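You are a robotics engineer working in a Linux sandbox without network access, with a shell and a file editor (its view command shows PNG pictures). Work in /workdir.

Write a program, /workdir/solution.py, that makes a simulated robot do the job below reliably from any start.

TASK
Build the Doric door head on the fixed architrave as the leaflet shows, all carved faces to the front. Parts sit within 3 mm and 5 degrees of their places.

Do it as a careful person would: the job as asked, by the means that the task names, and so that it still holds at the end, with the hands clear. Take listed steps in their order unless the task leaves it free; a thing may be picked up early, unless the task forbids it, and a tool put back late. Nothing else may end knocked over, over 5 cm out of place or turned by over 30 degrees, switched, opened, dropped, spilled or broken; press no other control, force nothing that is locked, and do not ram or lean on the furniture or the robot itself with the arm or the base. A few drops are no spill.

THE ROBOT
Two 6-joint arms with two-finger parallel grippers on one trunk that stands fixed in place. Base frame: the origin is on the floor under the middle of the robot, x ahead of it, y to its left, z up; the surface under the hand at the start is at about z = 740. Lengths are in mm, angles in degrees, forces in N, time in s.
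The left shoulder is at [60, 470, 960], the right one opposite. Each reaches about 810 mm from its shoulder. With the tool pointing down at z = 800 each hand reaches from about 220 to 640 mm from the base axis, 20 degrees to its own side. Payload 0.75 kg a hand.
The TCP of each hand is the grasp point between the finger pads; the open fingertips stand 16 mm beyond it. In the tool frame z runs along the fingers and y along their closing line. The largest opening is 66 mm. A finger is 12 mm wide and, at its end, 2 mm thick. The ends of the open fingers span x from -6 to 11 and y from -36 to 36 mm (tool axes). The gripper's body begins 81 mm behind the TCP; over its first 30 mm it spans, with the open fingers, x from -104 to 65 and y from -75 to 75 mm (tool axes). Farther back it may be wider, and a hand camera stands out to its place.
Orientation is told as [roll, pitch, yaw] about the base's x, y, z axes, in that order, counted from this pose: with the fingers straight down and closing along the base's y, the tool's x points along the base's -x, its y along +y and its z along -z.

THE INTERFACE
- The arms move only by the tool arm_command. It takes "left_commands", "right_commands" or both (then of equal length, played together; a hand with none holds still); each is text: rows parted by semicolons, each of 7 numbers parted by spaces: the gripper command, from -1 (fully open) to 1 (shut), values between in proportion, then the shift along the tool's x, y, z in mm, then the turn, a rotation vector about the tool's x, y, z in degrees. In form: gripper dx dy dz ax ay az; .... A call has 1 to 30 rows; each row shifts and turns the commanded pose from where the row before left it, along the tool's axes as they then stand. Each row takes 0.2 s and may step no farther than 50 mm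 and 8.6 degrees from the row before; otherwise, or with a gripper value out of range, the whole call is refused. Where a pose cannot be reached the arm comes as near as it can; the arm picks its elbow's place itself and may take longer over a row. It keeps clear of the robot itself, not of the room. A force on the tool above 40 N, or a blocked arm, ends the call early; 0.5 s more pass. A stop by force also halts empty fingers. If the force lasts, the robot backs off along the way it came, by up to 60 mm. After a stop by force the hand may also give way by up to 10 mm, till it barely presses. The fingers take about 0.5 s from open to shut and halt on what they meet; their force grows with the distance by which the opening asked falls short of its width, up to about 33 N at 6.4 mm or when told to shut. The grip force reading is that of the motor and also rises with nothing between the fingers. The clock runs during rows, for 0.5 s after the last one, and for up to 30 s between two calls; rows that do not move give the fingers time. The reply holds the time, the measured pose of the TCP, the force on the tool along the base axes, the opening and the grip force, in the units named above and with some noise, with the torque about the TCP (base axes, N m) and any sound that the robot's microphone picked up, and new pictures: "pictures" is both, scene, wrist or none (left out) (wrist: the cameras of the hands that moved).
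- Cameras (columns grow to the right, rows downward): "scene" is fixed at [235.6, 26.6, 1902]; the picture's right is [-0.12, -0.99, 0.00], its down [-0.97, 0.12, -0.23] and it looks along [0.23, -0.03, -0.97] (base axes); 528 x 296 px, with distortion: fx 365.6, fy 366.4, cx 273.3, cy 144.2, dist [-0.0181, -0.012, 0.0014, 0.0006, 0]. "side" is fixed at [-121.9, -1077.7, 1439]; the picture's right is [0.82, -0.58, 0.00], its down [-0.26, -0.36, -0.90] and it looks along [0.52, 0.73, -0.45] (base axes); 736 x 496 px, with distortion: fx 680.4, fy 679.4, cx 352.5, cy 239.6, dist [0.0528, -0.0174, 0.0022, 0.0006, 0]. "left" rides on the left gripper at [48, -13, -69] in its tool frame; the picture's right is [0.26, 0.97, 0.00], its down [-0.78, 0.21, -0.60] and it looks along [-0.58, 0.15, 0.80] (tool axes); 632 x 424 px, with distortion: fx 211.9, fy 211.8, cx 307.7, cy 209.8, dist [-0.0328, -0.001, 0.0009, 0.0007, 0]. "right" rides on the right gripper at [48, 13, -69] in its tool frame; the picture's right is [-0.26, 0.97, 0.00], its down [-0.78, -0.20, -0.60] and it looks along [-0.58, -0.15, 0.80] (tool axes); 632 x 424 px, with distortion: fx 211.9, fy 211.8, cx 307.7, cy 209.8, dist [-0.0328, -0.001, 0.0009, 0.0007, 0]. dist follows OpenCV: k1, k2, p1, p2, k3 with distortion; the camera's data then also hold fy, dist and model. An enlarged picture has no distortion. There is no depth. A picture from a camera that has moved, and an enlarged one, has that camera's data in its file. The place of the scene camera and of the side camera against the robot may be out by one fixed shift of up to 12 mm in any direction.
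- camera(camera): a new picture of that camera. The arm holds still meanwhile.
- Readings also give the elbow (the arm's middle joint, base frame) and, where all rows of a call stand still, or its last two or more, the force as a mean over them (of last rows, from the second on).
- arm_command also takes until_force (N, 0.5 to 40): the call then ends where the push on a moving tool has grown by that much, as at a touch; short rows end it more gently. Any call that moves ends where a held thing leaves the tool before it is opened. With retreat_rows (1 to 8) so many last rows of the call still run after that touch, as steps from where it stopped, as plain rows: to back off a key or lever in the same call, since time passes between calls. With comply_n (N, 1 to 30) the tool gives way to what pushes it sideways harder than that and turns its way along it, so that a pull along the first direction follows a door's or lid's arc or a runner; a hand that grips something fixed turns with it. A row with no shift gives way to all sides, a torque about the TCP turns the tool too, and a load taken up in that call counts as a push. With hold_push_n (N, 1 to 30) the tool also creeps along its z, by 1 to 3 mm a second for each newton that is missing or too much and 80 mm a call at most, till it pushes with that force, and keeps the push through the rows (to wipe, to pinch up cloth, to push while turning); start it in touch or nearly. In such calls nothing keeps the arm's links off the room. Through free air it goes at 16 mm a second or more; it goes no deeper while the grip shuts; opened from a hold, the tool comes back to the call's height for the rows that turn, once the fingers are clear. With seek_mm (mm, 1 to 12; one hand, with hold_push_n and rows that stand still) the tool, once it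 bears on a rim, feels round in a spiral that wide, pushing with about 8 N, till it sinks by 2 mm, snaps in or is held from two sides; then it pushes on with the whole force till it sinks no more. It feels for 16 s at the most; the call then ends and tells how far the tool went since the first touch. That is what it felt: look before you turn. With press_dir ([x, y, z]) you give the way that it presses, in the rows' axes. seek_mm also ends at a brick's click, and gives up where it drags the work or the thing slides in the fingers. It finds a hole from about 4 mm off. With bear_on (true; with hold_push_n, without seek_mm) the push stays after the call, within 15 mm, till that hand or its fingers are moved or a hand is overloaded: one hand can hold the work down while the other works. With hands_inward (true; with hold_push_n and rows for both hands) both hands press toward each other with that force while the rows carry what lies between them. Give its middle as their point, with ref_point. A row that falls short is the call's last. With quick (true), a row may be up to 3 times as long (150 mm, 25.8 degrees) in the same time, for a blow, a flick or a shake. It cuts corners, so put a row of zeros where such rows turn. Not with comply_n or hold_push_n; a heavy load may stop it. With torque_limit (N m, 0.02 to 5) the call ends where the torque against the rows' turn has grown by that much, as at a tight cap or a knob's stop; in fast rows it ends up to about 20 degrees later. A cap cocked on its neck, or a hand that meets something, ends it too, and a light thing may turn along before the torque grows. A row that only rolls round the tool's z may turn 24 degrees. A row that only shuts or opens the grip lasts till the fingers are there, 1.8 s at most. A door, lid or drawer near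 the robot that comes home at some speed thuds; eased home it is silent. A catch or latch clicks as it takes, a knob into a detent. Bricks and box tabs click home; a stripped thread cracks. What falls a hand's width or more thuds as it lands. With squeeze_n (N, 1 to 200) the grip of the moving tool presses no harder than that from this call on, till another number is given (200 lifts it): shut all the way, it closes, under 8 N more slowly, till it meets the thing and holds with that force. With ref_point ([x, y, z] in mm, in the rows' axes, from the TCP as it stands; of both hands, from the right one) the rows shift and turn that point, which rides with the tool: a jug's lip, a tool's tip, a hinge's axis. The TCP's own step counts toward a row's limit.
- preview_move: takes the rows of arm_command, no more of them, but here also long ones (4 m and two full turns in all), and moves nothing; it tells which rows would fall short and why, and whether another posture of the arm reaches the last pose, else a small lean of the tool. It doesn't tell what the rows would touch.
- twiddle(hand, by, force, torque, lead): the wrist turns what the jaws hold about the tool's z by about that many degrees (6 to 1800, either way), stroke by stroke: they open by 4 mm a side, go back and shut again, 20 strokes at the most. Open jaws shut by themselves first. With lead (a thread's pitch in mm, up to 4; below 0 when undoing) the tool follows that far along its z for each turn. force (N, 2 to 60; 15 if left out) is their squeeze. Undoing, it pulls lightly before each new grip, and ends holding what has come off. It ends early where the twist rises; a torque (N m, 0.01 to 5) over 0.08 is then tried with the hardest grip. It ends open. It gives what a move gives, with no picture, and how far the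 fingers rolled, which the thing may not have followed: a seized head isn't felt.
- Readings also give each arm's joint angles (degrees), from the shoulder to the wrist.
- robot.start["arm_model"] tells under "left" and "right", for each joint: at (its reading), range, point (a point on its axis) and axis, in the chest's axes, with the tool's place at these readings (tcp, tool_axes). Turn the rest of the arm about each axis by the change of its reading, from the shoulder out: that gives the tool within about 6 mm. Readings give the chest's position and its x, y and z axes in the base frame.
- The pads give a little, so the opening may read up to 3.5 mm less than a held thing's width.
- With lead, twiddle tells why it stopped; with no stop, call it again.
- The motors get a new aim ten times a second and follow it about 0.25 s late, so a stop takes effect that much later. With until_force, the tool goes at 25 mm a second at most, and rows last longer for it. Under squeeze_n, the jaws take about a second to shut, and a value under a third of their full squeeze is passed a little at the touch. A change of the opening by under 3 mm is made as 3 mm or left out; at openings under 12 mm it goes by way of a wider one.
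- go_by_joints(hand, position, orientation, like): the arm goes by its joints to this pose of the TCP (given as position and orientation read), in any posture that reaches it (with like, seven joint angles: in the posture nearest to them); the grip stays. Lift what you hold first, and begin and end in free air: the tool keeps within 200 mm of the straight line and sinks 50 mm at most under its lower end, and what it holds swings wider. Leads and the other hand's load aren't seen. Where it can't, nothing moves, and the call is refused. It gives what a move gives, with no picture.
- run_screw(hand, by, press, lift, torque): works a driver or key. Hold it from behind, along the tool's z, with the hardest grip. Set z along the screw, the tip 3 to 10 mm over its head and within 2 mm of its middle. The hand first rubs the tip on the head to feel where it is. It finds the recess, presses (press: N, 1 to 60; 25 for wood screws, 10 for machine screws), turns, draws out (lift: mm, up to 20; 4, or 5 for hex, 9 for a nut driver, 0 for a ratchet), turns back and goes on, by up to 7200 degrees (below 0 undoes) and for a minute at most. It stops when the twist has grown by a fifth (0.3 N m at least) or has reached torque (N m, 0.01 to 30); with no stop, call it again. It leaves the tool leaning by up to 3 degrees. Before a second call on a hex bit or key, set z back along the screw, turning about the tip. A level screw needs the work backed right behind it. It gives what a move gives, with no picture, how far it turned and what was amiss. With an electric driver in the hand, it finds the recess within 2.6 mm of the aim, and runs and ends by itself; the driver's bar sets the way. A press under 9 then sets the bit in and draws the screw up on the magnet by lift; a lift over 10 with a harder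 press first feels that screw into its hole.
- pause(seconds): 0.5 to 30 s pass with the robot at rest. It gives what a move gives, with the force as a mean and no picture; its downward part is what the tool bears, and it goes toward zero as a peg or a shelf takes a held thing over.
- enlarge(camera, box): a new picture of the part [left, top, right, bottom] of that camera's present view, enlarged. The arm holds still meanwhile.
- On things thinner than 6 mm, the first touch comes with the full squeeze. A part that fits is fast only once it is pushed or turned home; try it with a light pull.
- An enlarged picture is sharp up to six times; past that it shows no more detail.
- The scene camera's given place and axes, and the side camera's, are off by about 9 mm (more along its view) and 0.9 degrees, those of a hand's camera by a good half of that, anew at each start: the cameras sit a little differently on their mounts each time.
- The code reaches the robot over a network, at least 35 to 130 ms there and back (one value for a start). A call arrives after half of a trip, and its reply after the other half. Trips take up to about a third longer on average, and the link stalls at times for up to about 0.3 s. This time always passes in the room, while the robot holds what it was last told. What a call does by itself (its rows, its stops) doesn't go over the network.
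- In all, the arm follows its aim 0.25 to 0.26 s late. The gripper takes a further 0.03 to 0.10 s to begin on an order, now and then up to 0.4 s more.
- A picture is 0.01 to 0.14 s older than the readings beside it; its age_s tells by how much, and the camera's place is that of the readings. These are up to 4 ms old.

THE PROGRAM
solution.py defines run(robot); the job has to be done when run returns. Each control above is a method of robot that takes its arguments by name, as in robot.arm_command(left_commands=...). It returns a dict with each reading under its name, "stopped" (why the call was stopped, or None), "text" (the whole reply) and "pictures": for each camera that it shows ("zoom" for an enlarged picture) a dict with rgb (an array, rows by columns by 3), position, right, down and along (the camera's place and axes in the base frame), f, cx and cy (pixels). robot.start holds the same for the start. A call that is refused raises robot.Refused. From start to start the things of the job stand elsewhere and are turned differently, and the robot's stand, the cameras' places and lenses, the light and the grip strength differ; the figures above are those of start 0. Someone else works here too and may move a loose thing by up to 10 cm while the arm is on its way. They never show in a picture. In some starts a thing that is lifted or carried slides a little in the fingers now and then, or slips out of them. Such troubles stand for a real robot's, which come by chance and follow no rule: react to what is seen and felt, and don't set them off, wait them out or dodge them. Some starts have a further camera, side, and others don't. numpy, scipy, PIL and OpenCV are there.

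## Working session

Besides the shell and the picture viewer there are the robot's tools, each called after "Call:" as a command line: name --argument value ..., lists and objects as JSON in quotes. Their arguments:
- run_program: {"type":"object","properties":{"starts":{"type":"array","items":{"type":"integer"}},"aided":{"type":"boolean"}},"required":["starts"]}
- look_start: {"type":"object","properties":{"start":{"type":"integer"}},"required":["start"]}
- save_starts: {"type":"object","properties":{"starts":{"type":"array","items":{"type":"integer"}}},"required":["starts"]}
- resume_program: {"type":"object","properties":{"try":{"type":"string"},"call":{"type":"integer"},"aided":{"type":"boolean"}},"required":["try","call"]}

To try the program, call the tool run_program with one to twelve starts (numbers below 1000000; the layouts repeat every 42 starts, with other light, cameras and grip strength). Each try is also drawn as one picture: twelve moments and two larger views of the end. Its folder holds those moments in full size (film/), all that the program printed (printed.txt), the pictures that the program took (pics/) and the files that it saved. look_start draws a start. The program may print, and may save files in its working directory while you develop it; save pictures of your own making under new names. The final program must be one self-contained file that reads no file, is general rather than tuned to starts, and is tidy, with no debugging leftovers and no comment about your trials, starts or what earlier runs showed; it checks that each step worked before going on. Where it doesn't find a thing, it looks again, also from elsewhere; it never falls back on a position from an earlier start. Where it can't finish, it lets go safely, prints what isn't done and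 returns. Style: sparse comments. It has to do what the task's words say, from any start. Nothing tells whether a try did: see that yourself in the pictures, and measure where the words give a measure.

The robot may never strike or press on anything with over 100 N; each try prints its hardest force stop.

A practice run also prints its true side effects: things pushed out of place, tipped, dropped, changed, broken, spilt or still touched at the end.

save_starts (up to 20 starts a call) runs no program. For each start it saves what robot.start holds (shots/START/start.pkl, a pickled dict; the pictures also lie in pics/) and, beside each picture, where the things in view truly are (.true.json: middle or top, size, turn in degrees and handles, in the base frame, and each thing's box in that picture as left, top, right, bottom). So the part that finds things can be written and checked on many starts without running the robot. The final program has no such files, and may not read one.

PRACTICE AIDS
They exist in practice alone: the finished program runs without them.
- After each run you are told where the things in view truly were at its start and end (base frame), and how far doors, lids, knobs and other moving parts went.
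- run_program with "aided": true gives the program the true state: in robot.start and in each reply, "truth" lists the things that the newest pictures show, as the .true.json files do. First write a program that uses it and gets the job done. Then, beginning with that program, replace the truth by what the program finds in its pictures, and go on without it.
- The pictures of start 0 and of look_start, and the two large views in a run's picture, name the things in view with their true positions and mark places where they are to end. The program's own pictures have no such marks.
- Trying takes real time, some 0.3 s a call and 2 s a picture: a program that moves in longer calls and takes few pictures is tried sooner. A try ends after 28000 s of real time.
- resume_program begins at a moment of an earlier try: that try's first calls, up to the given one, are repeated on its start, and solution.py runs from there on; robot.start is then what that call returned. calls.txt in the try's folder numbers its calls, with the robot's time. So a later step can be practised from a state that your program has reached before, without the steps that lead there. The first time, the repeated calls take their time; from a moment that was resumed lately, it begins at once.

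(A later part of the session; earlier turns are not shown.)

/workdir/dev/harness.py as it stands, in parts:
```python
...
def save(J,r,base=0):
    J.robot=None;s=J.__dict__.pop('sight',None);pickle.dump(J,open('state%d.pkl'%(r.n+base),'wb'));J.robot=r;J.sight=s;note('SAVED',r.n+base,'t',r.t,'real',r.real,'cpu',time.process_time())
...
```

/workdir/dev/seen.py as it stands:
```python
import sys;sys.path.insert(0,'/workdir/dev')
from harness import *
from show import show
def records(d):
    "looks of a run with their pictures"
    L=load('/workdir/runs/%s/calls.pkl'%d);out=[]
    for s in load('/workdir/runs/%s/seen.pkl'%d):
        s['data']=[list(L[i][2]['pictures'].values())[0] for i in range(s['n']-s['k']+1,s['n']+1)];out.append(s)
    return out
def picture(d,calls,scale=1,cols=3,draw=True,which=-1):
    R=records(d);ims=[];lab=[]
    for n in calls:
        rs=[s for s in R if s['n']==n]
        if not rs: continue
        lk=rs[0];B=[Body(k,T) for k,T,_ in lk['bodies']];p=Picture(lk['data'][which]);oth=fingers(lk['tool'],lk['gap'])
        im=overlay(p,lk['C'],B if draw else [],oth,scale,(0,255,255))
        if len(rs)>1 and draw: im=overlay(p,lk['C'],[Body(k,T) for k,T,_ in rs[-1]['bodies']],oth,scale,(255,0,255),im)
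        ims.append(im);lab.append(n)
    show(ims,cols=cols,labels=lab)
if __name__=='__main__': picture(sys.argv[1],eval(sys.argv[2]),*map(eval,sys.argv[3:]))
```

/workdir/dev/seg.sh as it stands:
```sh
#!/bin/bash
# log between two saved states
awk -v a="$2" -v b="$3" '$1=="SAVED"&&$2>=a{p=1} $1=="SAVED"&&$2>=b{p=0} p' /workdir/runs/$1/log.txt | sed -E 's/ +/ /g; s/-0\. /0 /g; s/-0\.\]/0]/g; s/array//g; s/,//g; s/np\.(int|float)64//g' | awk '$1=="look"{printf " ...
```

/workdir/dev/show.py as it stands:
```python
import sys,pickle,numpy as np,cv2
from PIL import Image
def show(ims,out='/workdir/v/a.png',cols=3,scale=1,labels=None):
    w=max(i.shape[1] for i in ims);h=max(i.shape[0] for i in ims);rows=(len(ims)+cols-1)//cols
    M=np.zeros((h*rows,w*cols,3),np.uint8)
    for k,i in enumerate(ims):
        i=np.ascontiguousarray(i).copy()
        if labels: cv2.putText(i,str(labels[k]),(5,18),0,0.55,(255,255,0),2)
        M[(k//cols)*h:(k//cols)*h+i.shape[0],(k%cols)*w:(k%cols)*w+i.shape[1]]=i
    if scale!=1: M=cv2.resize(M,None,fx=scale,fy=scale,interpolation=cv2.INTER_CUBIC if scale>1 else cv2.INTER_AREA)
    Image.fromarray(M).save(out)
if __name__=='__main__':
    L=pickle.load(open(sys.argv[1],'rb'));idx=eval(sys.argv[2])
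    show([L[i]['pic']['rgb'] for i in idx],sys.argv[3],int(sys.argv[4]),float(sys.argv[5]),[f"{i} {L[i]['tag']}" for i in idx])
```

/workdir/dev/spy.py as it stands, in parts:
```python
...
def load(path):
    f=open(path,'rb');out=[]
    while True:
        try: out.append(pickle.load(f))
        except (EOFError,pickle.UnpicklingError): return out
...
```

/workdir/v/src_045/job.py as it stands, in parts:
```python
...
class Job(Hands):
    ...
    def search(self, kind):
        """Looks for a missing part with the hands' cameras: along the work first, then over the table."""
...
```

View /workdir/runs/049_start59/survey18.jpg

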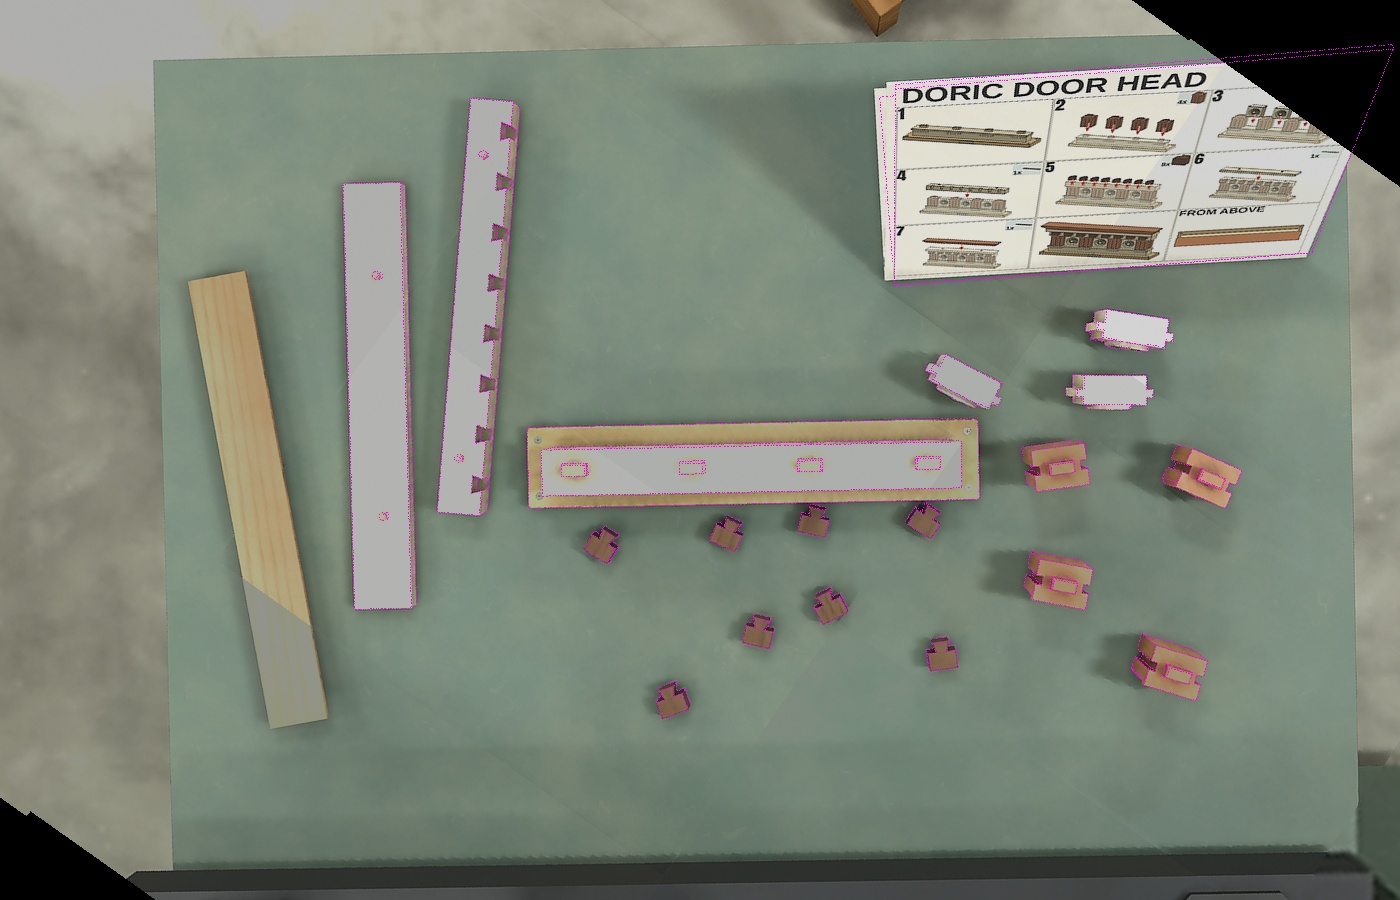

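```bash
cd /workdir && bash dev/seg.sh 049_start59 50 205 | head -220
```

```text
SAVED 50 t 136.7 real 64.51 cpu 28.97
SETBACK 51 a crown is missing
 still corona 0.66 0.04 0.13
 still band 0.64 0.02 0.05
 still triglyph 0.3 0.01 0.1
 still triglyph 0.26 0.11 0.05
 still triglyph 0.24 0.06 0.1
 still triglyph 0.22 0.16 0.03
 still panel 0.62 0.05 0.03
 still panel 0.55 0.08 0.33
 still panel 0.55 0.13 0.07
 still dentil 0.37 0.03 0.13
 still dentil 0.34 0.12 0.28
 still dentil 0.34 0.14 0.06
 still dentil 0.34 0.15 0.02
 still dentil 0.3 0.17 0.06
 still dentil 0.3 0.16 0.25
 still dentil 0.36 0.17 0.19
 still dentil 0.32 0.18 0.84
 found triglyph 0.24 [ 376.6 -447.3 779. ] [ 0 0 -106.9]
 found triglyph 0.22 [ 461.8 -338.2 779. ] [ 0 0 -100.7]
 refit triglyph 0.41 154 [ 0. 0. 0 0 0 0]
 refit triglyph 0.39 133 [ 0. 0 0 0 0. 0.]
SAVED 67 t 145.1 real 72.48 cpu 32.67
L1.27/0.43 #69  refit triglyph 0.41 320 [ 0.2 0. 0.1 0 0.1 0 ]
SAVED 69 t 156.2 real 76.83 cpu 32.9
L0.91/0.38 #71  refit triglyph 0.43 322 [0 0.1 0. 0 0. 0.1]
SAVED 71 t 159.4 real 78.98 cpu 33.16
PICK dentil [494.8 112.4 751.5] [('l' (29) (28.0) ([ 0. -13. 15.]) ([ 0.1 -0.1 -1. ]))]
L1.19/0.59 #75  refit dentil 0.47 100 [-0.1 0.1 -0.2 0 0. -0.1]
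 settle l [ 0.4 1.5 -1. -0.2 -0.3 0.1] 1.01
 settle l [-1.6 1.9 -0.3 -0.3 0.3 0.5] 1.17
 settle l [ 1.3 0.6 1.8 -0.3 -0.3 0 ] 0.93
 gaps [26.9]
L0.78/0.54 #81  refit dentil 0.33 87 [ 1.1 -0.7 0.6 -0.2 -0.3 0 ]
PUT dentil [428.5 98. 740. ] [ 0. 0. -120.]
L0.85/0.57 #83  refit dentil 0.31 87 [ 1.2 -0.4 0.6 -0.2 -0.2 0.3]
L0.71/0.57 #89  refit dentil 0.47 105 [-0.6 0.6 -0.1 0. 0. -0.9]
SAVED 89 t 189.2 real 94.36 cpu 36.31
PLAN triglyph 3 2.67 14.47 1.33 1.33 False
PICK triglyph [ 574.7 -336. 779. ] [('r' (223) (40.0) ([ 0. 0. 53.]) ([-0.1 0.5 -0.9]))]
L1.32/0.42 #93  refit triglyph 0.43 292 [-0.2 -0.3 -0.1 0.1 0.1 0.1]
 settle r [ 0.1 0.3 1.2 0.2 -0.3 -0.2] 0.48
 gaps [39.5]
L0.7/0.47 #97  refit triglyph 0.41 366 [-0.1 -1.7 0.2 -0.2 -0.2 0 ]
 refit triglyph 0.41 366 [-0.1 -1.7 0.2 -0.2 -0.2 0 ]
L1.16/0.5 #101  refit triglyph 0.48 368 [ 0. 0.1 0 -0.1 0 -0.1]
 refit triglyph 0.54 743 [-0.1 0. 0 0. 0. 0. ]
INSERT triglyph 3 0
 settle r [ 3. 0.6 1.2 0.1 -0.3 0.2] 3.02
 settle r [ 3.1 1.6 5. 0.3 -0.6 0. ] 3.07
 settle r [-2.2 -0.7 -0.7 -0.1 0.3 0.3] 2.17
L0.52/0.49 #106  refit triglyph 0.48 367 [ 0.1 0 0 -0.2 0. 0 ]
 refit triglyph 0.54 747 [-0.1 0 0. 0.2 0 0. ]
 settle r [-2.1 -1.7 -2.1 -0.3 0.4 0.2] 4.17
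 settle r [-2.4 -0.6 -1.7 -0.1 0.4 0.1] 4.81
 settle r [-1.9 0.6 -1.3 0.1 0.3 0 ] 3.9
 settle r [ 0.7 -0.7 -1.7 -0.2 -0.3 -0.2] 1.46
 feel r [ 0.7 -0.7 -5.7 -0.2 -0.3 -0.2]
 feel r [-0.7 1.3 3.7 0.4 -0.3 -0.2]
L0.42/0.49 #112  refit triglyph 0.5 367 [ 0.1 0. 0 -0.2 0.1 0. ]
 refit triglyph 0.54 741 [-0.1 0 0. 0.3 0 0. ]
 in [([-0.5 0.2 3.6 0.2 -0.3 -0.2])]
 down [([-0.4 0.8 0.1 -0.3 -0.1 -0.2])]
L0.38/0.5 #115  refit triglyph 0.52 368 [ 0. 0 -0.1 0 0 0. ]
 refit triglyph 0.56 745 [-0.1 0.1 0 0. 0 0 ]
 in [([-0.4 -0.2 11.9 -0.4 0.  -0.1])]
L0.49/0.43 #119  refit triglyph 0.45 271 [ 0.1 0. 0 0.1 0. 0. ]
 refit triglyph 0.45 276 [0.1 0. 0.1 0.1 0. 0. ]
 MISS triglyph 3 0.45 66.92 [ 0.1 0.1 0 0.1 0. 0. ] 0.45 68.39 [0.1 0.1 0.1 0.1 0. 0. ]
SAVED 119 t 228.8 real 123.76 cpu 41.25
PLAN triglyph 2 3.01 14.59 1.56 1.45 False
PICK triglyph [ 461.8 -338.1 779. ] [('r' (7) (52.0) ([ 0. -7. 53.]) ([ 0.5 -0.1 -0.9]))]
L0.97/0.43 #122  refit triglyph 0.39 368 [-2.8 1. 0.1 0.1 0.1 5.3]
 settle r [ 1. 0.9 1.3 -0.2 -0.3 0.1] 0.73
 gaps [51.8]
L0.86/0.54 #126  refit triglyph 0.41 505 [-0.3 0.4 0.6 -0.3 -0.3 0.3]
 refit triglyph 0.42 505 [-0.3 0.4 0.6 -0.3 -0.3 0.3]
L1.2/0.43 #129  refit triglyph 0.43 504 [-0.1 -0.1 -0.1 0 -0.2 -0.1]
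 refit triglyph 0.44 1046 [-0.1 0.1 0.2 0.1 -0.1 -0.1]
INSERT triglyph 2 0
 settle r [ 0.2 0.3 0.6 0 0. -0.1] 0.3
L0.45/0.49 #132  refit triglyph 0.44 504 [ 0.1 -0.1 -0.2 -0.1 0.1 0.1]
 refit triglyph 0.45 1045 [-0.1 0.1 0.2 0.1 -0.1 0 ]
 settle r [-0.2 0.1 -0.7 -0.1 0.1 -0.2] 0.32
 feel r [-0.2 0.1 -4.7 -0.1 0.1 -0.2]
 feel r [ 0.8 0.4 5.5 0.4 -0.3 0.1]
L0.4/0.47 #135  refit triglyph 0.42 503 [ 0.1 -0.1 -0.3 0. 0 0.1]
 refit triglyph 0.42 1045 [-0.1 0.1 0.3 0.1 -0.2 0 ]
 refit triglyph 0.42 503 [ 0.1 -0.1 -0.3 0. 0 0.1]
 refit triglyph 0.42 1045 [-0.1 0.1 0.3 0.1 -0.2 0 ]
 in [([0.3 0.3 5.4 0.3 0.  0. ])]
 down [([-0.5 -0.2 -0.4 0.  0.1 -0.1])]
L0.37/0.45 #138  refit triglyph 0.45 505 [ 0. -0.1 -0.3 0 0.4 0. ]
 refit triglyph 0.44 1046 [-0.1 0.1 0.3 0.1 -0.2 -0.1]
 in [([-0.5 -0.3 11.7 0.  -0.1 0. ])]
L0.51/0.43 #142  refit triglyph 0.42 393 [-0.2 -0.1 0 0.1 -0.1 -0.1]
 refit triglyph 0.42 395 [-0.4 -0.1 0.2 0. -0.1 -0.2]
 MISS triglyph 2 0.42 84.69 [-0.2 0 0 0.1 -0.1 -0.1] 0.42 86.09 [-0.3 -0.1 0.2 0. -0.1 -0.2]
SAVED 142 t 262.6 real 151.11 cpu 48.3
PLAN triglyph 1 inf 14.79 1.13 inf True
PICK triglyph [ 564.1 -478.8 779. ] [('r' (289) (40.0) ([ 0. 0. 33.]) ([ 0. -0. -1.]))]
L1.08/0.5 #145  refit triglyph 0.4 205 [ 0. 0.4 -0.1 0. 0 0.3]
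 settle r [ 0.1 -0.2 -1.4 -0.1 0.2 0.1] 0.79
 gaps [39.5]
L0.74/0.49 #149  refit triglyph 0.44 350 [-0.4 -0.6 0.3 -0.1 0.2 -0.3]
PUT triglyph [275. -50. 740.] [ 0. 0. 150.]
L1.18/0.49 #152  refit triglyph 0.44 349 [ 0.1 0. 0.1 0. 0 0 ]
L0.79/0.49 #158  refit triglyph 0.27 241 [-1. 0.2 -0.1 0. -0.1 0.1]
SETBACK 158 the triglyph did not stay where it was put
 stays triglyph 3 0.43 115.0
 stays triglyph 2 0.42 113.0
 still corona 0.67 0.04 0.13
 still band 0.65 0.02 0.05
 still triglyph 0.28 0.18 0.21
 still panel 0.63 0.05 0.03
 still panel 0.53 0.03 0.58
 still panel 0.54 0.13 0.07
 still dentil 0.35 0.38 0.4
 still dentil 0.35 0.19 0.25
 still dentil 0.37 0.12 0.15
 still dentil 0.33 0.07 0.01
 still dentil 0.32 0.15 0.31
 still dentil 0.31 0.29 0.81
 still dentil 0.36 0.17 0.02
 still dentil 0.31 0.24 0.7
SAVED 174 t 302.5 real 180.29 cpu 53.39
PLAN triglyph 0 inf 14.48 1.14 inf True
PICK triglyph [ 376.8 -447.3 779.1] [('r' (1) (52.0) ([ 0. -7. 53.]) ([-0. -0. -1.]))]
L1.03/0.37 #177  refit triglyph 0.37 238 [-0.1 -0.3 0.1 0.1 0.1 -0.1]
 settle r [-1.1 -0.7 0.1 0. 0. 0.1] 0.68
 gaps [51.8]
L0.84/0.0 #181  refit triglyph 0.42 331 [ 0.2 0.2 0.5 0. -0.1 0.3]
 refit triglyph 0.42 332 [ 0.2 0.2 0.6 0. -0.1 0.3]
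PUT triglyph [275. -50. 740.] [ 0. 0. -120.]
L1.14/0.5 #183  refit triglyph 0.33 329 [0 0.2 0.1 0.4 -0.1 0.2]
 refit triglyph 0.33 329 [0 0.2 0.1 0.4 -0.1 0.2]
L0.75/0.48 #189  refit triglyph 0.2 238 [-0.2 -0.1 -0.1 0. 0 0. ]
SETBACK 189 the triglyph did not stay where it was put
 stays triglyph 3 0.44 115.0
 stays triglyph 2 0.42 113.0
 still corona 0.68 0.05 0.13
 still band 0.66 0.02 0.05
 still panel 0.63 0.05 0.03
 still panel 0.53 0.02 0.59
 still panel 0.55 0.14 0.07
 still dentil 0.35 0.38 0.32
 still dentil 0.36 0.14 0.08
 still dentil 0.37 0.12 0.14
 still dentil 0.33 0.05 0.0
 still dentil 0.32 0.11 0.17
 still dentil 0.31 0.3 0.81
 still dentil 0.37 0.18 0.18
 still dentil 0.31 0.25 0.67
```

```bash
cd /workdir && python dev/seen.py 049_start59 "[158,189]" 1.2 2; ls runs/049_start59/pics | head -30
```

```text
000_left.json
000_left.png
000_right.json
000_right.png
000_scene.json
000_scene.png
000_side.json
000_side.png
007_scene.json
007_scene.png
008_zoom.json
008_zoom.png
009_zoom.json
009_zoom.png
010_zoom.json
010_zoom.png
011_zoom.json
011_zoom.png
012_zoom.json
012_zoom.png
013_zoom.json
013_zoom.png
014_zoom.json
014_zoom.png
015_zoom.json
015_zoom.png
016_zoom.json
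016_zoom.png
017_zoom.json
017_zoom.png
```

View /workdir/v/a.png

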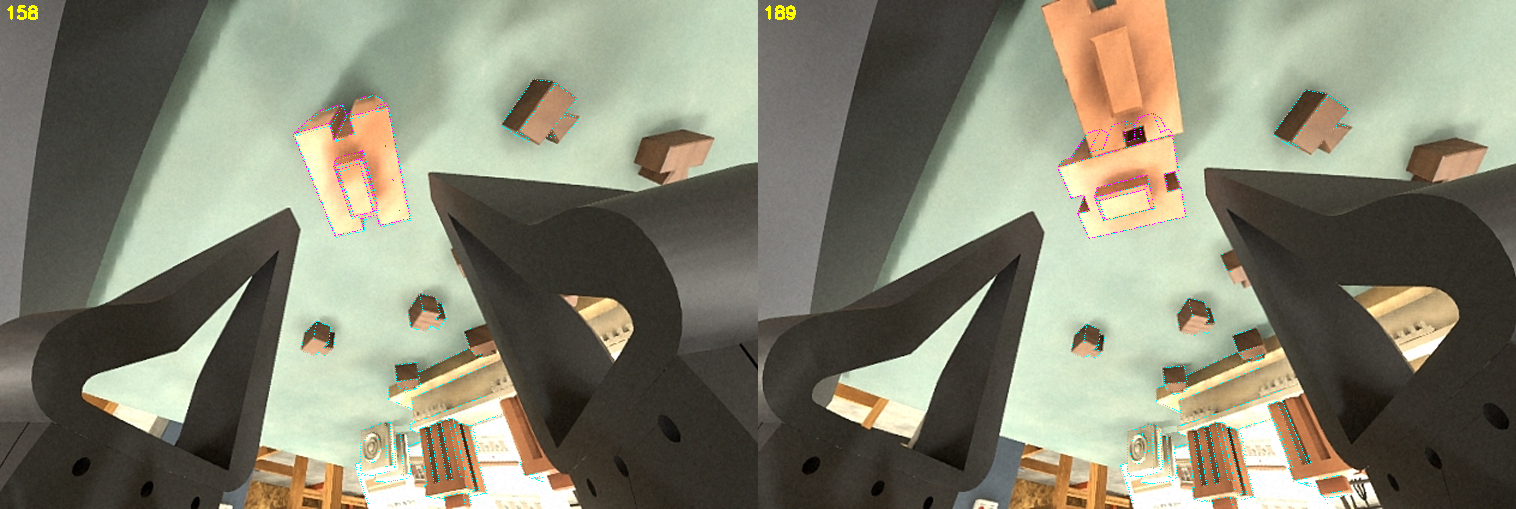

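```bash
cd /workdir && python - <<'E'
import cv2,numpy as np,glob
fs=sorted(glob.glob('runs/049_start59/pics/0[0-2][0-9]_*.png'))
fs=[f for f in fs if 'scene' in f or 'zoom' in f][1:18]
ims=[cv2.resize(cv2.imread(f),(396,222)) for f in fs]
while len(ims)%4: ims.append(ims[0]*0)
cv2.imwrite('v/b.png',np.vstack([np.hstack(ims[i:i+4]) for i in range(0,len(ims),4)]))
for f in fs: a=cv2.imread(f);print(f[-13:],a.shape,(a>=254).mean((0,1)).round(3),np.median(a,(0,1)))
E
```

```text
007_scene.png (296, 528, 3) [0.011 0.043 0.054] [152. 172. 163.]
/008_zoom.png (296, 528, 3) [0.047 0.09  0.092] [140. 139. 136.]
/009_zoom.png (296, 528, 3) [0.    0.083 0.   ] [134. 134. 130.]
/010_zoom.png (296, 528, 3) [0.017 0.028 0.061] [182. 203. 182.]
/011_zoom.png (296, 528, 3) [0.083 0.115 0.122] [176. 196. 195.]
/012_zoom.png (296, 528, 3) [0.041 0.144 0.146] [166. 184. 185.]
/013_zoom.png (296, 528, 3) [0.    0.064 0.056] [190. 213. 188.]
/014_zoom.png (296, 528, 3) [0.134 0.161 0.205] [173. 196. 174.]
/015_zoom.png (296, 528, 3) [0.113 0.146 0.169] [184. 207. 184.]
/016_zoom.png (296, 528, 3) [0.01  0.133 0.163] [135. 154. 144.]
/017_zoom.png (296, 528, 3) [0.011 0.114 0.154] [134. 157. 156.]
/018_zoom.png (296, 528, 3) [0. 0. 0.] [173. 194. 195.]
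/019_zoom.png (296, 528, 3) [0.075 0.114 0.167] [184. 208. 200.]
/020_zoom.png (296, 528, 3) [0.313 0.488 0.497] [232. 253. 253.]
```

View /workdir/v/b.png

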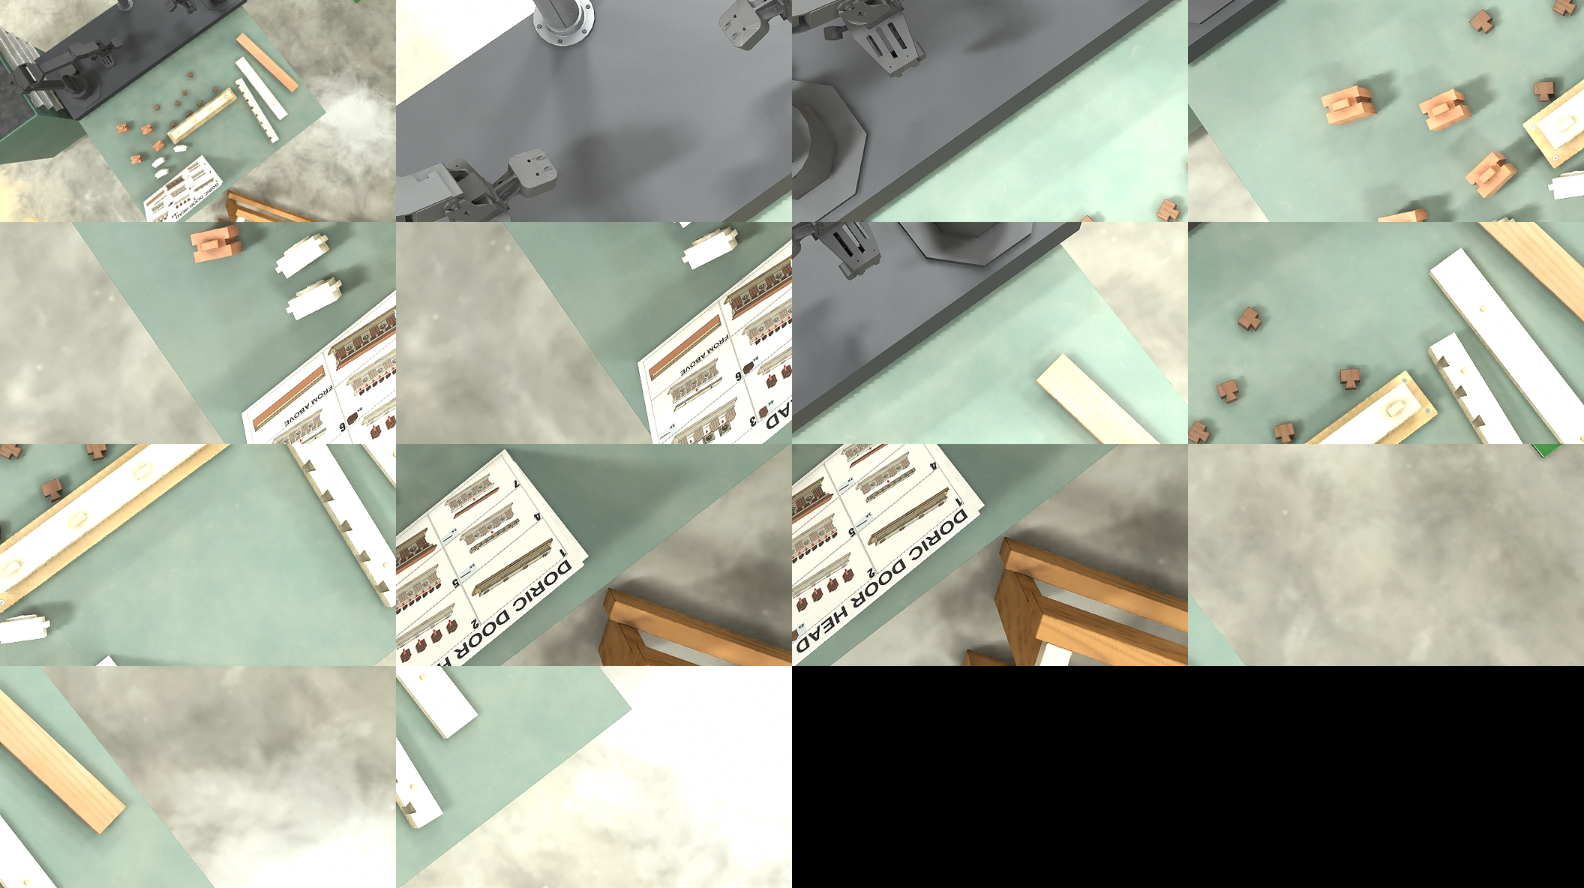

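```bash
cd /workdir && ls shots | tr '\n' ' '; echo; ls shots/0 shots/0/pics; cat > dev/expo.py <<'E'
import cv2,numpy as np,glob,re,sys
seen={}
for d in sorted(glob.glob('/workdir/runs/*_start*'))+sorted(glob.glob('/workdir/shots/*')):
    m=re.search(r'(\d+)$',d)
    if m and glob.glob(d+'/pics/000_scene.png') and int(m.group(1)) not in seen: seen[int(m.group(1))]=d
rows=[]
for k,d in sorted(seen.items()):
    r=[k]
    for c in ('scene','left','right'):
        a=cv2.imread(d+'/pics/000_%s.png'%c)[...,::-1].astype('f4')
        g=a.mean(2);lap=np.median(np.abs(g-cv2.GaussianBlur(g,(0,0),1)))
        r+=[a.mean(),100*(a[...,0]>=250).mean(),100*np.log(a[...,0].mean()/a[...,1].mean()),100*np.log(a[...,2].mean()/a[...,1].mean()),10*lap]
    rows.append(r)
rows=np.array(rows);np.save('/workdir/v/expo.npy',rows)
np.set_printoptions(suppress=True,precision=0,linewidth=200,threshold=99999)
print(len(rows));print(np.percentile(rows,[0,5,25,50,75,95,100],axis=0))
for col in (1,6,11):
    print(rows[np.argsort(-rows[:,col])[:6]].astype(int))
print(rows[np.argsort(rows[:,1])[:6]].astype(int))
E
python dev/expo.py
```

```text
0 1 10 11 12 13 14 15 16 17 18 19 2 3 4 5 6 7 8 9 
shots/0:
pics
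start.pkl

shots/0/pics:
000_left.json
000_left.png
000_left.true.json
000_right.json
000_right.png
000_right.true.json
000_scene.json
000_scene.png
000_scene.true.json
000_side.json
000_side.png
000_side.true.json
54
[[  0.  96.   0. -13. -18.   6.  66.   0. -35. -22.   4.  98.   0. -10. -20.   4.]
 [  3.  99.   0.  -9. -15.   6.  91.   0. -12. -17.   5. 102.   0.  -7. -16.   5.]
 [ 13. 105.   0.  -4. -12.   8. 105.   0.  -6. -13.   6. 108.   0.  -5. -11.   6.]
 [ 26. 110.   0.  -2.  -9.  10. 113.   2.  -4. -11.   8. 117.   4.  -3. -10.   7.]
 [ 50. 122.   0.   1.  -7.  12. 124.   3.  -2.  -9.  11. 124.   8.  -1.  -8.  11.]
 [ 60. 136.   3.   3.  -4.  15. 138.   5.   2.  -4.  14. 137.  10.   2.  -5.  14.]
 [ 91. 158.   6.   5.  -1.  15. 142.   7.  13.   3.  15. 154.  16.   6.  -4.  15.]]
[[ 59 157   6  -1 -10   8 123   0  -5 -11   7 153  16   0 -13  12]
 [ 52 149   6   1  -6   8 115   0  -3 -18  13 128   8  -3  -9   4]
 [ 65 138   4   0 -11   6 142   6  -3 -12  14 121   0  -4 -12  10]
 [ 45 134   2   0  -4  10 136   2  -6  -4   5 119   0  -2  -5  13]
 [  4 131   1  -4  -6   9 133   5  -5  -6   4 121   4  -8  -3   6]
 [  3 130   1  -2  -7   9 128   0  -4  -7   5 136   9  -2  -5   5]]
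[[ 65 138   4   0 -11   6 142   6  -3 -12  14 121   0  -4 -12  10]
 [ 27 125   0  -2 -10  13 141   4  -9  -8   5 137  10  -4 -11   6]
 [ 14 123   0   1 -11   9 139   0 -34   3   5 127   4  -2  -7   6]
 [ 45 134   2   0  -4  10 136   2  -6  -4   5 119   0  -2  -5  13]
 [  4 131   1  -4  -6   9 133   5  -5  -6   4 121   4  -8  -3   6]
 [ 16 128   0   2 -10   8 130   1  -5 -11   9 103   0   4 -13   6]]
[[ 48 128   1   3 -15   7 127   1  -1 -12   7 154  11  -2 -10  13]
 [ 59 157   6  -1 -10   8 123   0  -5 -11   7 153  16   0 -13  12]
 [ 46 112   0  -3 -10   7 114   2  -6 -11  13 137   9  -7  -6   6]
 [ 27 125   0  -2 -10  13 141   4  -9  -8   5 137  10  -4 -11   6]
 [  3 130   1  -2  -7   9 128   0  -4  -7   5 136   9  -2  -5   5]
 [  0 109   0   4  -9  15 123   3  -7  -6  10 133   9  -4  -6   6]]
[[  7  96   0   0 -13   5 100   1  -1 -15   5 129   8  -1 -14  13]
 [ 51  96   0  -1 -12  15 121   4  -4 -12  14 104   0  -2 -10   6]
 [  2  98   0  -2  -8  11  99   0  -2  -9   7 113   4  -3  -7   5]
 [  6  99   0  -4  -9   6  96   0  -7 -10   4 106   0  -1  -9  11]
 [ 91 100   0   0 -11   6 108   1   1 -15   6 107   2   3 -12   5]
 [ 20 100   0  -2  -7  10 106   0  -6  -7   8 119   6   0  -7  11]]
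```

Call:
save_starts --starts '[84,85,86,87,88,89,90,92,93,94,95,96,97,98,99,100,101,102,103,104]'

```text
shots/84: start.pkl, pics/000_scene.true.json, pics/000_right.true.json, pics/000_left.true.json, pics/000_side.true.json
shots/85: start.pkl, pics/000_scene.true.json, pics/000_right.true.json, pics/000_left.true.json, pics/000_side.true.json
shots/86: start.pkl, pics/000_scene.true.json, pics/000_right.true.json, pics/000_left.true.json, pics/000_side.true.json
shots/87: start.pkl, pics/000_scene.true.json, pics/000_right.true.json, pics/000_left.true.json, pics/000_side.true.json
shots/88: start.pkl, pics/000_scene.true.json, pics/000_right.true.json, pics/000_left.true.json, pics/000_side.true.json
shots/89: start.pkl, pics/000_scene.true.json, pics/000_right.true.json, pics/000_left.true.json, pics/000_side.true.json
shots/90: start.pkl, pics/000_scene.true.json, pics/000_right.true.json, pics/000_left.true.json, pics/000_side.true.json
shots/92: start.pkl, pics/000_scene.true.json, pics/000_right.true.json, pics/000_left.true.json, pics/000_side.true.json
shots/93: start.pkl, pics/000_scene.true.json, pics/000_right.true.json, pics/000_left.true.json, pics/000_side.true.json
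shots/94: start.pkl, pics/000_scene.true.json, pics/000_right.true.json, pics/000_left.true.json, pics/000_side.true.json
shots/95: start.pkl, pics/000_scene.true.json, pics/000_right.true.json, pics/000_left.true.json, pics/000_side.true.json
shots/96: start.pkl, pics/000_scene.true.json, pics/000_right.true.json, pics/000_left.true.json, pics/000_side.true.json
shots/97: start.pkl, pics/000_scene.true.json, pics/000_right.true.json, pics/000_left.true.json, pics/000_side.true.json
shots/98: start.pkl, pics/000_scene.true.json, pics/000_right.true.json, pics/000_left.true.json, pics/000_side.true.json
shots/99: start.pkl, pics/000_scene.true.json, pics/000_right.true.json, pics/000_left.true.json, pics/000_side.true.json
shots/100: start.pkl, pics/000_scene.true.json, pics/000_right.true.json, pics/000_left.true.json, pics/000_side.true.json
shots/101: start.pkl, pics/000_scene.true.json, pics/000_right.true.json, pics/000_left.true.json, pics/000_side.true.json
shots/102: start.pkl, pics/000_scene.true.json, pics/000_right.true.json, pics/000_left.true.json, pics/000_side.true.json
shots/103: start.pkl, pics/000_scene.true.json, pics/000_right.true.json, pics/000_left.true.json, pics/000_side.true.json
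shots/104: start.pkl, pics/000_scene.true.json, pics/000_right.true.json, pics/000_left.true.json, pics/000_side.true.json
```

Call:
save_starts --starts '[105,106,107,108,109,110,111,112,113,114,115,126,127,128,129,130,131,132,133,134]'

```text
shots/105: start.pkl, pics/000_scene.true.json, pics/000_right.true.json, pics/000_left.true.json, pics/000_side.true.json
shots/106: start.pkl, pics/000_scene.true.json, pics/000_right.true.json, pics/000_left.true.json, pics/000_side.true.json
shots/107: start.pkl, pics/000_scene.true.json, pics/000_right.true.json, pics/000_left.true.json, pics/000_side.true.json
shots/108: start.pkl, pics/000_scene.true.json, pics/000_right.true.json, pics/000_left.true.json, pics/000_side.true.json
shots/109: start.pkl, pics/000_scene.true.json, pics/000_right.true.json, pics/000_left.true.json, pics/000_side.true.json
shots/110: start.pkl, pics/000_scene.true.json, pics/000_right.true.json, pics/000_left.true.json, pics/000_side.true.json
shots/111: start.pkl, pics/000_scene.true.json, pics/000_right.true.json, pics/000_left.true.json, pics/000_side.true.json
shots/112: start.pkl, pics/000_scene.true.json, pics/000_right.true.json, pics/000_left.true.json, pics/000_side.true.json
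shots/113: start.pkl, pics/000_scene.true.json, pics/000_right.true.json, pics/000_left.true.json, pics/000_side.true.json
shots/114: start.pkl, pics/000_scene.true.json, pics/000_right.true.json, pics/000_left.true.json, pics/000_side.true.json
shots/115: start.pkl, pics/000_scene.true.json, pics/000_right.true.json, pics/000_left.true.json, pics/000_side.true.json
shots/126: start.pkl, pics/000_scene.true.json, pics/000_right.true.json, pics/000_left.true.json, pics/000_side.true.json
shots/127: start.pkl, pics/000_scene.true.json, pics/000_right.true.json, pics/000_left.true.json, pics/000_side.true.json
shots/128: start.pkl, pics/000_scene.true.json, pics/000_right.true.json, pics/000_left.true.json, pics/000_side.true.json
shots/129: start.pkl, pics/000_scene.true.json, pics/000_right.true.json, pics/000_left.true.json, pics/000_side.true.json
shots/130: start.pkl, pics/000_scene.true.json, pics/000_right.true.json, pics/000_left.true.json, pics/000_side.true.json
shots/131: start.pkl, pics/000_scene.true.json, pics/000_right.true.json, pics/000_left.true.json, pics/000_side.true.json
shots/132: start.pkl, pics/000_scene.true.json, pics/000_right.true.json, pics/000_left.true.json, pics/000_side.true.json
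shots/133: start.pkl, pics/000_scene.true.json, pics/000_right.true.json, pics/000_left.true.json, pics/000_side.true.json
shots/134: start.pkl, pics/000_scene.true.json, pics/000_right.true.json, pics/000_left.true.json, pics/000_side.true.json
```

Call:
save_starts --starts '[135,136,137,138,139,140,141,142,143,144,145,146,147,148,149,150,151,152,153,154]'

```text
shots/135: start.pkl, pics/000_scene.true.json, pics/000_right.true.json, pics/000_left.true.json, pics/000_side.true.json
shots/136: start.pkl, pics/000_scene.true.json, pics/000_right.true.json, pics/000_left.true.json, pics/000_side.true.json
shots/137: start.pkl, pics/000_scene.true.json, pics/000_right.true.json, pics/000_left.true.json, pics/000_side.true.json
shots/138: start.pkl, pics/000_scene.true.json, pics/000_right.true.json, pics/000_left.true.json, pics/000_side.true.json
shots/139: start.pkl, pics/000_scene.true.json, pics/000_right.true.json, pics/000_left.true.json, pics/000_side.true.json
shots/140: start.pkl, pics/000_scene.true.json, pics/000_right.true.json, pics/000_left.true.json, pics/000_side.true.json
shots/141: start.pkl, pics/000_scene.true.json, pics/000_right.true.json, pics/000_left.true.json, pics/000_side.true.json
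shots/142: start.pkl, pics/000_scene.true.json, pics/000_right.true.json, pics/000_left.true.json, pics/000_side.true.json
shots/143: start.pkl, pics/000_scene.true.json, pics/000_right.true.json, pics/000_left.true.json, pics/000_side.true.json
shots/144: start.pkl, pics/000_scene.true.json, pics/000_right.true.json, pics/000_left.true.json, pics/000_side.true.json
shots/145: start.pkl, pics/000_scene.true.json, pics/000_right.true.json, pics/000_left.true.json, pics/000_side.true.json
shots/146: start.pkl, pics/000_scene.true.json, pics/000_right.true.json, pics/000_left.true.json, pics/000_side.true.json
shots/147: start.pkl, pics/000_scene.true.json, pics/000_right.true.json, pics/000_left.true.json, pics/000_side.true.json
shots/148: start.pkl, pics/000_scene.true.json, pics/000_right.true.json, pics/000_left.true.json, pics/000_side.true.json
shots/149: start.pkl, pics/000_scene.true.json, pics/000_right.true.json, pics/000_left.true.json, pics/000_side.true.json
shots/150: start.pkl, pics/000_scene.true.json, pics/000_right.true.json, pics/000_left.true.json, pics/000_side.true.json
shots/151: start.pkl, pics/000_scene.true.json, pics/000_right.true.json, pics/000_left.true.json, pics/000_side.true.json
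shots/152: start.pkl, pics/000_scene.true.json, pics/000_right.true.json, pics/000_left.true.json, pics/000_side.true.json
shots/153: start.pkl, pics/000_scene.true.json, pics/000_right.true.json, pics/000_left.true.json, pics/000_side.true.json
shots/154: start.pkl, pics/000_scene.true.json, pics/000_right.true.json, pics/000_left.true.json, pics/000_side.true.json
```

Call:
save_starts --starts '[155,156,157,168,169,170,171,172,173,174,175,176,177,178,179,180,181,182,183,184]'

```text
shots/155: start.pkl, pics/000_scene.true.json, pics/000_right.true.json, pics/000_left.true.json, pics/000_side.true.json
shots/156: start.pkl, pics/000_scene.true.json, pics/000_right.true.json, pics/000_left.true.json, pics/000_side.true.json
shots/157: start.pkl, pics/000_scene.true.json, pics/000_right.true.json, pics/000_left.true.json, pics/000_side.true.json
shots/168: start.pkl, pics/000_scene.true.json, pics/000_right.true.json, pics/000_left.true.json, pics/000_side.true.json
shots/169: start.pkl, pics/000_scene.true.json, pics/000_right.true.json, pics/000_left.true.json, pics/000_side.true.json
shots/170: start.pkl, pics/000_scene.true.json, pics/000_right.true.json, pics/000_left.true.json, pics/000_side.true.json
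shots/171: start.pkl, pics/000_scene.true.json, pics/000_right.true.json, pics/000_left.true.json, pics/000_side.true.json
shots/172: start.pkl, pics/000_scene.true.json, pics/000_right.true.json, pics/000_left.true.json, pics/000_side.true.json
shots/173: start.pkl, pics/000_scene.true.json, pics/000_right.true.json, pics/000_left.true.json, pics/000_side.true.json
shots/174: start.pkl, pics/000_scene.true.json, pics/000_right.true.json, pics/000_left.true.json, pics/000_side.true.json
shots/175: start.pkl, pics/000_scene.true.json, pics/000_right.true.json, pics/000_left.true.json, pics/000_side.true.json
shots/176: start.pkl, pics/000_scene.true.json, pics/000_right.true.json, pics/000_left.true.json, pics/000_side.true.json
shots/177: start.pkl, pics/000_scene.true.json, pics/000_right.true.json, pics/000_left.true.json, pics/000_side.true.json
shots/178: start.pkl, pics/000_scene.true.json, pics/000_right.true.json, pics/000_left.true.json, pics/000_side.true.json
shots/179: start.pkl, pics/000_scene.true.json, pics/000_right.true.json, pics/000_left.true.json, pics/000_side.true.json
shots/180: start.pkl, pics/000_scene.true.json, pics/000_right.true.json, pics/000_left.true.json, pics/000_side.true.json
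shots/181: start.pkl, pics/000_scene.true.json, pics/000_right.true.json, pics/000_left.true.json, pics/000_side.true.json
shots/182: start.pkl, pics/000_scene.true.json, pics/000_right.true.json, pics/000_left.true.json, pics/000_side.true.json
shots/183: start.pkl, pics/000_scene.true.json, pics/000_right.true.json, pics/000_left.true.json, pics/000_side.true.json
shots/184: start.pkl, pics/000_scene.true.json, pics/000_right.true.json, pics/000_left.true.json, pics/000_side.true.json
```

Call:
save_starts --starts '[185,186,187,188,189,190,191,192,193,194,195,196,197,198,199,210,211,212,213,214]'

```text
shots/185: start.pkl, pics/000_scene.true.json, pics/000_right.true.json, pics/000_left.true.json, pics/000_side.true.json
shots/186: start.pkl, pics/000_scene.true.json, pics/000_right.true.json, pics/000_left.true.json, pics/000_side.true.json
shots/187: start.pkl, pics/000_scene.true.json, pics/000_right.true.json, pics/000_left.true.json, pics/000_side.true.json
shots/188: start.pkl, pics/000_scene.true.json, pics/000_right.true.json, pics/000_left.true.json, pics/000_side.true.json
shots/189: start.pkl, pics/000_scene.true.json, pics/000_right.true.json, pics/000_left.true.json, pics/000_side.true.json
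shots/190: start.pkl, pics/000_scene.true.json, pics/000_right.true.json, pics/000_left.true.json, pics/000_side.true.json
shots/191: start.pkl, pics/000_scene.true.json, pics/000_right.true.json, pics/000_left.true.json, pics/000_side.true.json
shots/192: start.pkl, pics/000_scene.true.json, pics/000_right.true.json, pics/000_left.true.json, pics/000_side.true.json
shots/193: start.pkl, pics/000_scene.true.json, pics/000_right.true.json, pics/000_left.true.json, pics/000_side.true.json
shots/194: start.pkl, pics/000_scene.true.json, pics/000_right.true.json, pics/000_left.true.json, pics/000_side.true.json
shots/195: start.pkl, pics/000_scene.true.json, pics/000_right.true.json, pics/000_left.true.json, pics/000_side.true.json
shots/196: start.pkl, pics/000_scene.true.json, pics/000_right.true.json, pics/000_left.true.json, pics/000_side.true.json
shots/197: start.pkl, pics/000_scene.true.json, pics/000_right.true.json, pics/000_left.true.json, pics/000_side.true.json
shots/198: start.pkl, pics/000_scene.true.json, pics/000_right.true.json, pics/000_left.true.json, pics/000_side.true.json
shots/199: start.pkl, pics/000_scene.true.json, pics/000_right.true.json, pics/000_left.true.json, pics/000_side.true.json
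shots/210: start.pkl, pics/000_scene.true.json, pics/000_right.true.json, pics/000_left.true.json, pics/000_side.true.json
shots/211: start.pkl, pics/000_scene.true.json, pics/000_right.true.json, pics/000_left.true.json, pics/000_side.true.json
shots/212: start.pkl, pics/000_scene.true.json, pics/000_right.true.json, pics/000_left.true.json, pics/000_side.true.json
shots/213: start.pkl, pics/000_scene.true.json, pics/000_right.true.json, pics/000_left.true.json, pics/000_side.true.json
shots/214: start.pkl, pics/000_scene.true.json, pics/000_right.true.json, pics/000_left.true.json, pics/000_side.true.json
```

Call:
save_starts --starts '[215,216,217,218,219,220,221,222,223,224,225,226,227,228,229,230,231,232,233,234]'

```text
shots/215: start.pkl, pics/000_scene.true.json, pics/000_right.true.json, pics/000_left.true.json, pics/000_side.true.json
shots/216: start.pkl, pics/000_scene.true.json, pics/000_right.true.json, pics/000_left.true.json, pics/000_side.true.json
shots/217: start.pkl, pics/000_scene.true.json, pics/000_right.true.json, pics/000_left.true.json, pics/000_side.true.json
shots/218: start.pkl, pics/000_scene.true.json, pics/000_right.true.json, pics/000_left.true.json, pics/000_side.true.json
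shots/219: start.pkl, pics/000_scene.true.json, pics/000_right.true.json, pics/000_left.true.json, pics/000_side.true.json
shots/220: start.pkl, pics/000_scene.true.json, pics/000_right.true.json, pics/000_left.true.json, pics/000_side.true.json
shots/221: start.pkl, pics/000_scene.true.json, pics/000_right.true.json, pics/000_left.true.json, pics/000_side.true.json
shots/222: start.pkl, pics/000_scene.true.json, pics/000_right.true.json, pics/000_left.true.json, pics/000_side.true.json
shots/223: start.pkl, pics/000_scene.true.json, pics/000_right.true.json, pics/000_left.true.json, pics/000_side.true.json
shots/224: start.pkl, pics/000_scene.true.json, pics/000_right.true.json, pics/000_left.true.json, pics/000_side.true.json
shots/225: start.pkl, pics/000_scene.true.json, pics/000_right.true.json, pics/000_left.true.json, pics/000_side.true.json
shots/226: start.pkl, pics/000_scene.true.json, pics/000_right.true.json, pics/000_left.true.json, pics/000_side.true.json
shots/227: start.pkl, pics/000_scene.true.json, pics/000_right.true.json, pics/000_left.true.json, pics/000_side.true.json
shots/228: start.pkl, pics/000_scene.true.json, pics/000_right.true.json, pics/000_left.true.json, pics/000_side.true.json
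shots/229: start.pkl, pics/000_scene.true.json, pics/000_right.true.json, pics/000_left.true.json, pics/000_side.true.json
shots/230: start.pkl, pics/000_scene.true.json, pics/000_right.true.json, pics/000_left.true.json, pics/000_side.true.json
shots/231: start.pkl, pics/000_scene.true.json, pics/000_right.true.json, pics/000_left.true.json, pics/000_side.true.json
shots/232: start.pkl, pics/000_scene.true.json, pics/000_right.true.json, pics/000_left.true.json, pics/000_side.true.json
shots/233: start.pkl, pics/000_scene.true.json, pics/000_right.true.json, pics/000_left.true.json, pics/000_side.true.json
shots/234: start.pkl, pics/000_scene.true.json, pics/000_right.true.json, pics/000_left.true.json, pics/000_side.true.json
```

```bash
cd /workdir && python dev/expo.py; python - <<'E'
import numpy as np,cv2,glob
r=np.load('/workdir/v/expo.npy')
def path(k):
    g=glob.glob('/workdir/shots/%d/pics/000_scene.png'%k)+glob.glob('/workdir/runs/*_start%d/pics/000_scene.png'%k);return g[0]
ks=[int(k) for k in r[np.argsort(-r[:,1])[:8],0]]+[int(k) for k in r[np.argsort(r[:,1])[:2],0]]+[int(k) for k in r[np.argsort(r[:,3])[[0,1,-1]],0]]+[int(k) for k in r[np.argsort(r[:,4])[[0,-1,-2]],0]]
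ims=[]
for k in ks:
    a=cv2.resize(cv2.imread(path(k)),(396,222));cv2.putText(a,str(k),(4,20),0,0.7,(0,0,255),2);ims.append(a)
cv2.imwrite('/workdir/v/b.png',np.vstack([np.hstack(ims[i:i+4]) for i in range(0,16,4)]))
E
```

```text
174
[[  0.  91.   0. -14. -19.   5.  66.   0. -35. -22.   4.  89.   0. -13. -20.   4.]
 [  9.  98.   0.  -9. -16.   6.  96.   0. -11. -17.   5.  99.   0.  -9. -16.   5.]
 [ 53. 107.   0.  -5. -12.   7. 107.   0.  -7. -13.   6. 109.   0.  -6. -12.   6.]
 [128. 113.   0.  -2.  -9.   9. 114.   2.  -4. -11.   8. 115.   4.  -3. -10.   8.]
 [181. 122.   1.   0.  -7.  12. 123.   4.  -2.  -9.  11. 124.   7.  -1.  -8.  11.]
 [225. 138.   3.   3.  -4.  15. 140.   6.   1.  -4.  14. 137.  10.   2.  -5.  14.]
 [234. 158.  10.  12.   1.  16. 168.  10.  13.   3.  15. 154.  16.   9.  -0.  15.]]
[[ 59 157   6  -1 -10   8 123   0  -5 -11   7 153  16   0 -13  12]
 [ 52 149   6   1  -6   8 115   0  -3 -18  13 128   8  -3  -9   4]
 [104 146   6   0  -5  15 149   6  -8  -6  11 112   0  -4  -6   9]
 [148 146   9  11 -19   8 142   5  -1 -13   8 113   6   1 -14   5]
 [153 142   2  -5  -7   6 155   6  -6 -10  12 133   8  -5  -7   8]
 [130 142   2  -7  -3  13 133   3 -10  -3  13 118   4  -7  -6  13]]
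[[144 131   2  -1 -11  14 168   9  -5  -9   5 147  13  -4  -8   6]
 [153 142   2  -5  -7   6 155   6  -6 -10  12 133   8  -5  -7   8]
 [189 133   3  -6 -11  11 154   7  -4 -12   7 126   9   0 -12   6]
 [104 146   6   0  -5  15 149   6  -8  -6  11 112   0  -4  -6   9]
 [ 92 122   1   2 -14   7 145   9   0 -14   8 122   6   0 -14   8]
 [ 65 138   4   0 -11   6 142   6  -3 -12  14 121   0  -4 -12  10]]
[[ 48 128   1   3 -15   7 127   1  -1 -12   7 154  11  -2 -10  13]
 [ 59 157   6  -1 -10   8 123   0  -5 -11   7 153  16   0 -13  12]
 [144 131   2  -1 -11  14 168   9  -5  -9   5 147  13  -4  -8   6]
 [212 108   0  -6  -5  14 106   1  -4  -7   5 141  15  -1  -7   7]
 [232 135   0  -5  -8   8 114   0  -2  -8   7 141  10  -4  -5   8]
 [147 111   0  -7  -6  11 111   0  -5 -10   5 139   9  -6  -7  14]]
[[110  91   0   1 -15   6 109   3   1 -18   8  92   0  -1 -16   4]
 [ 95  91   0   0 -15   6 104   0  -7 -13   4 121   7   0 -16   7]
 [ 84  95   0   0 -11  10 105   0  -6 -11  12  99   0  -3 -13   6]
 [ 94  95   0  -7  -6   6 100   2  -7  -8   5 127   8   1 -12   9]
 [  7  96   0   0 -13   5 100   1  -1 -15   5 129   8  -1 -14  13]
 [216  96   0  -4  -7  10  92   0  -2 -11  10 106   4   5 -15   8]]
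```

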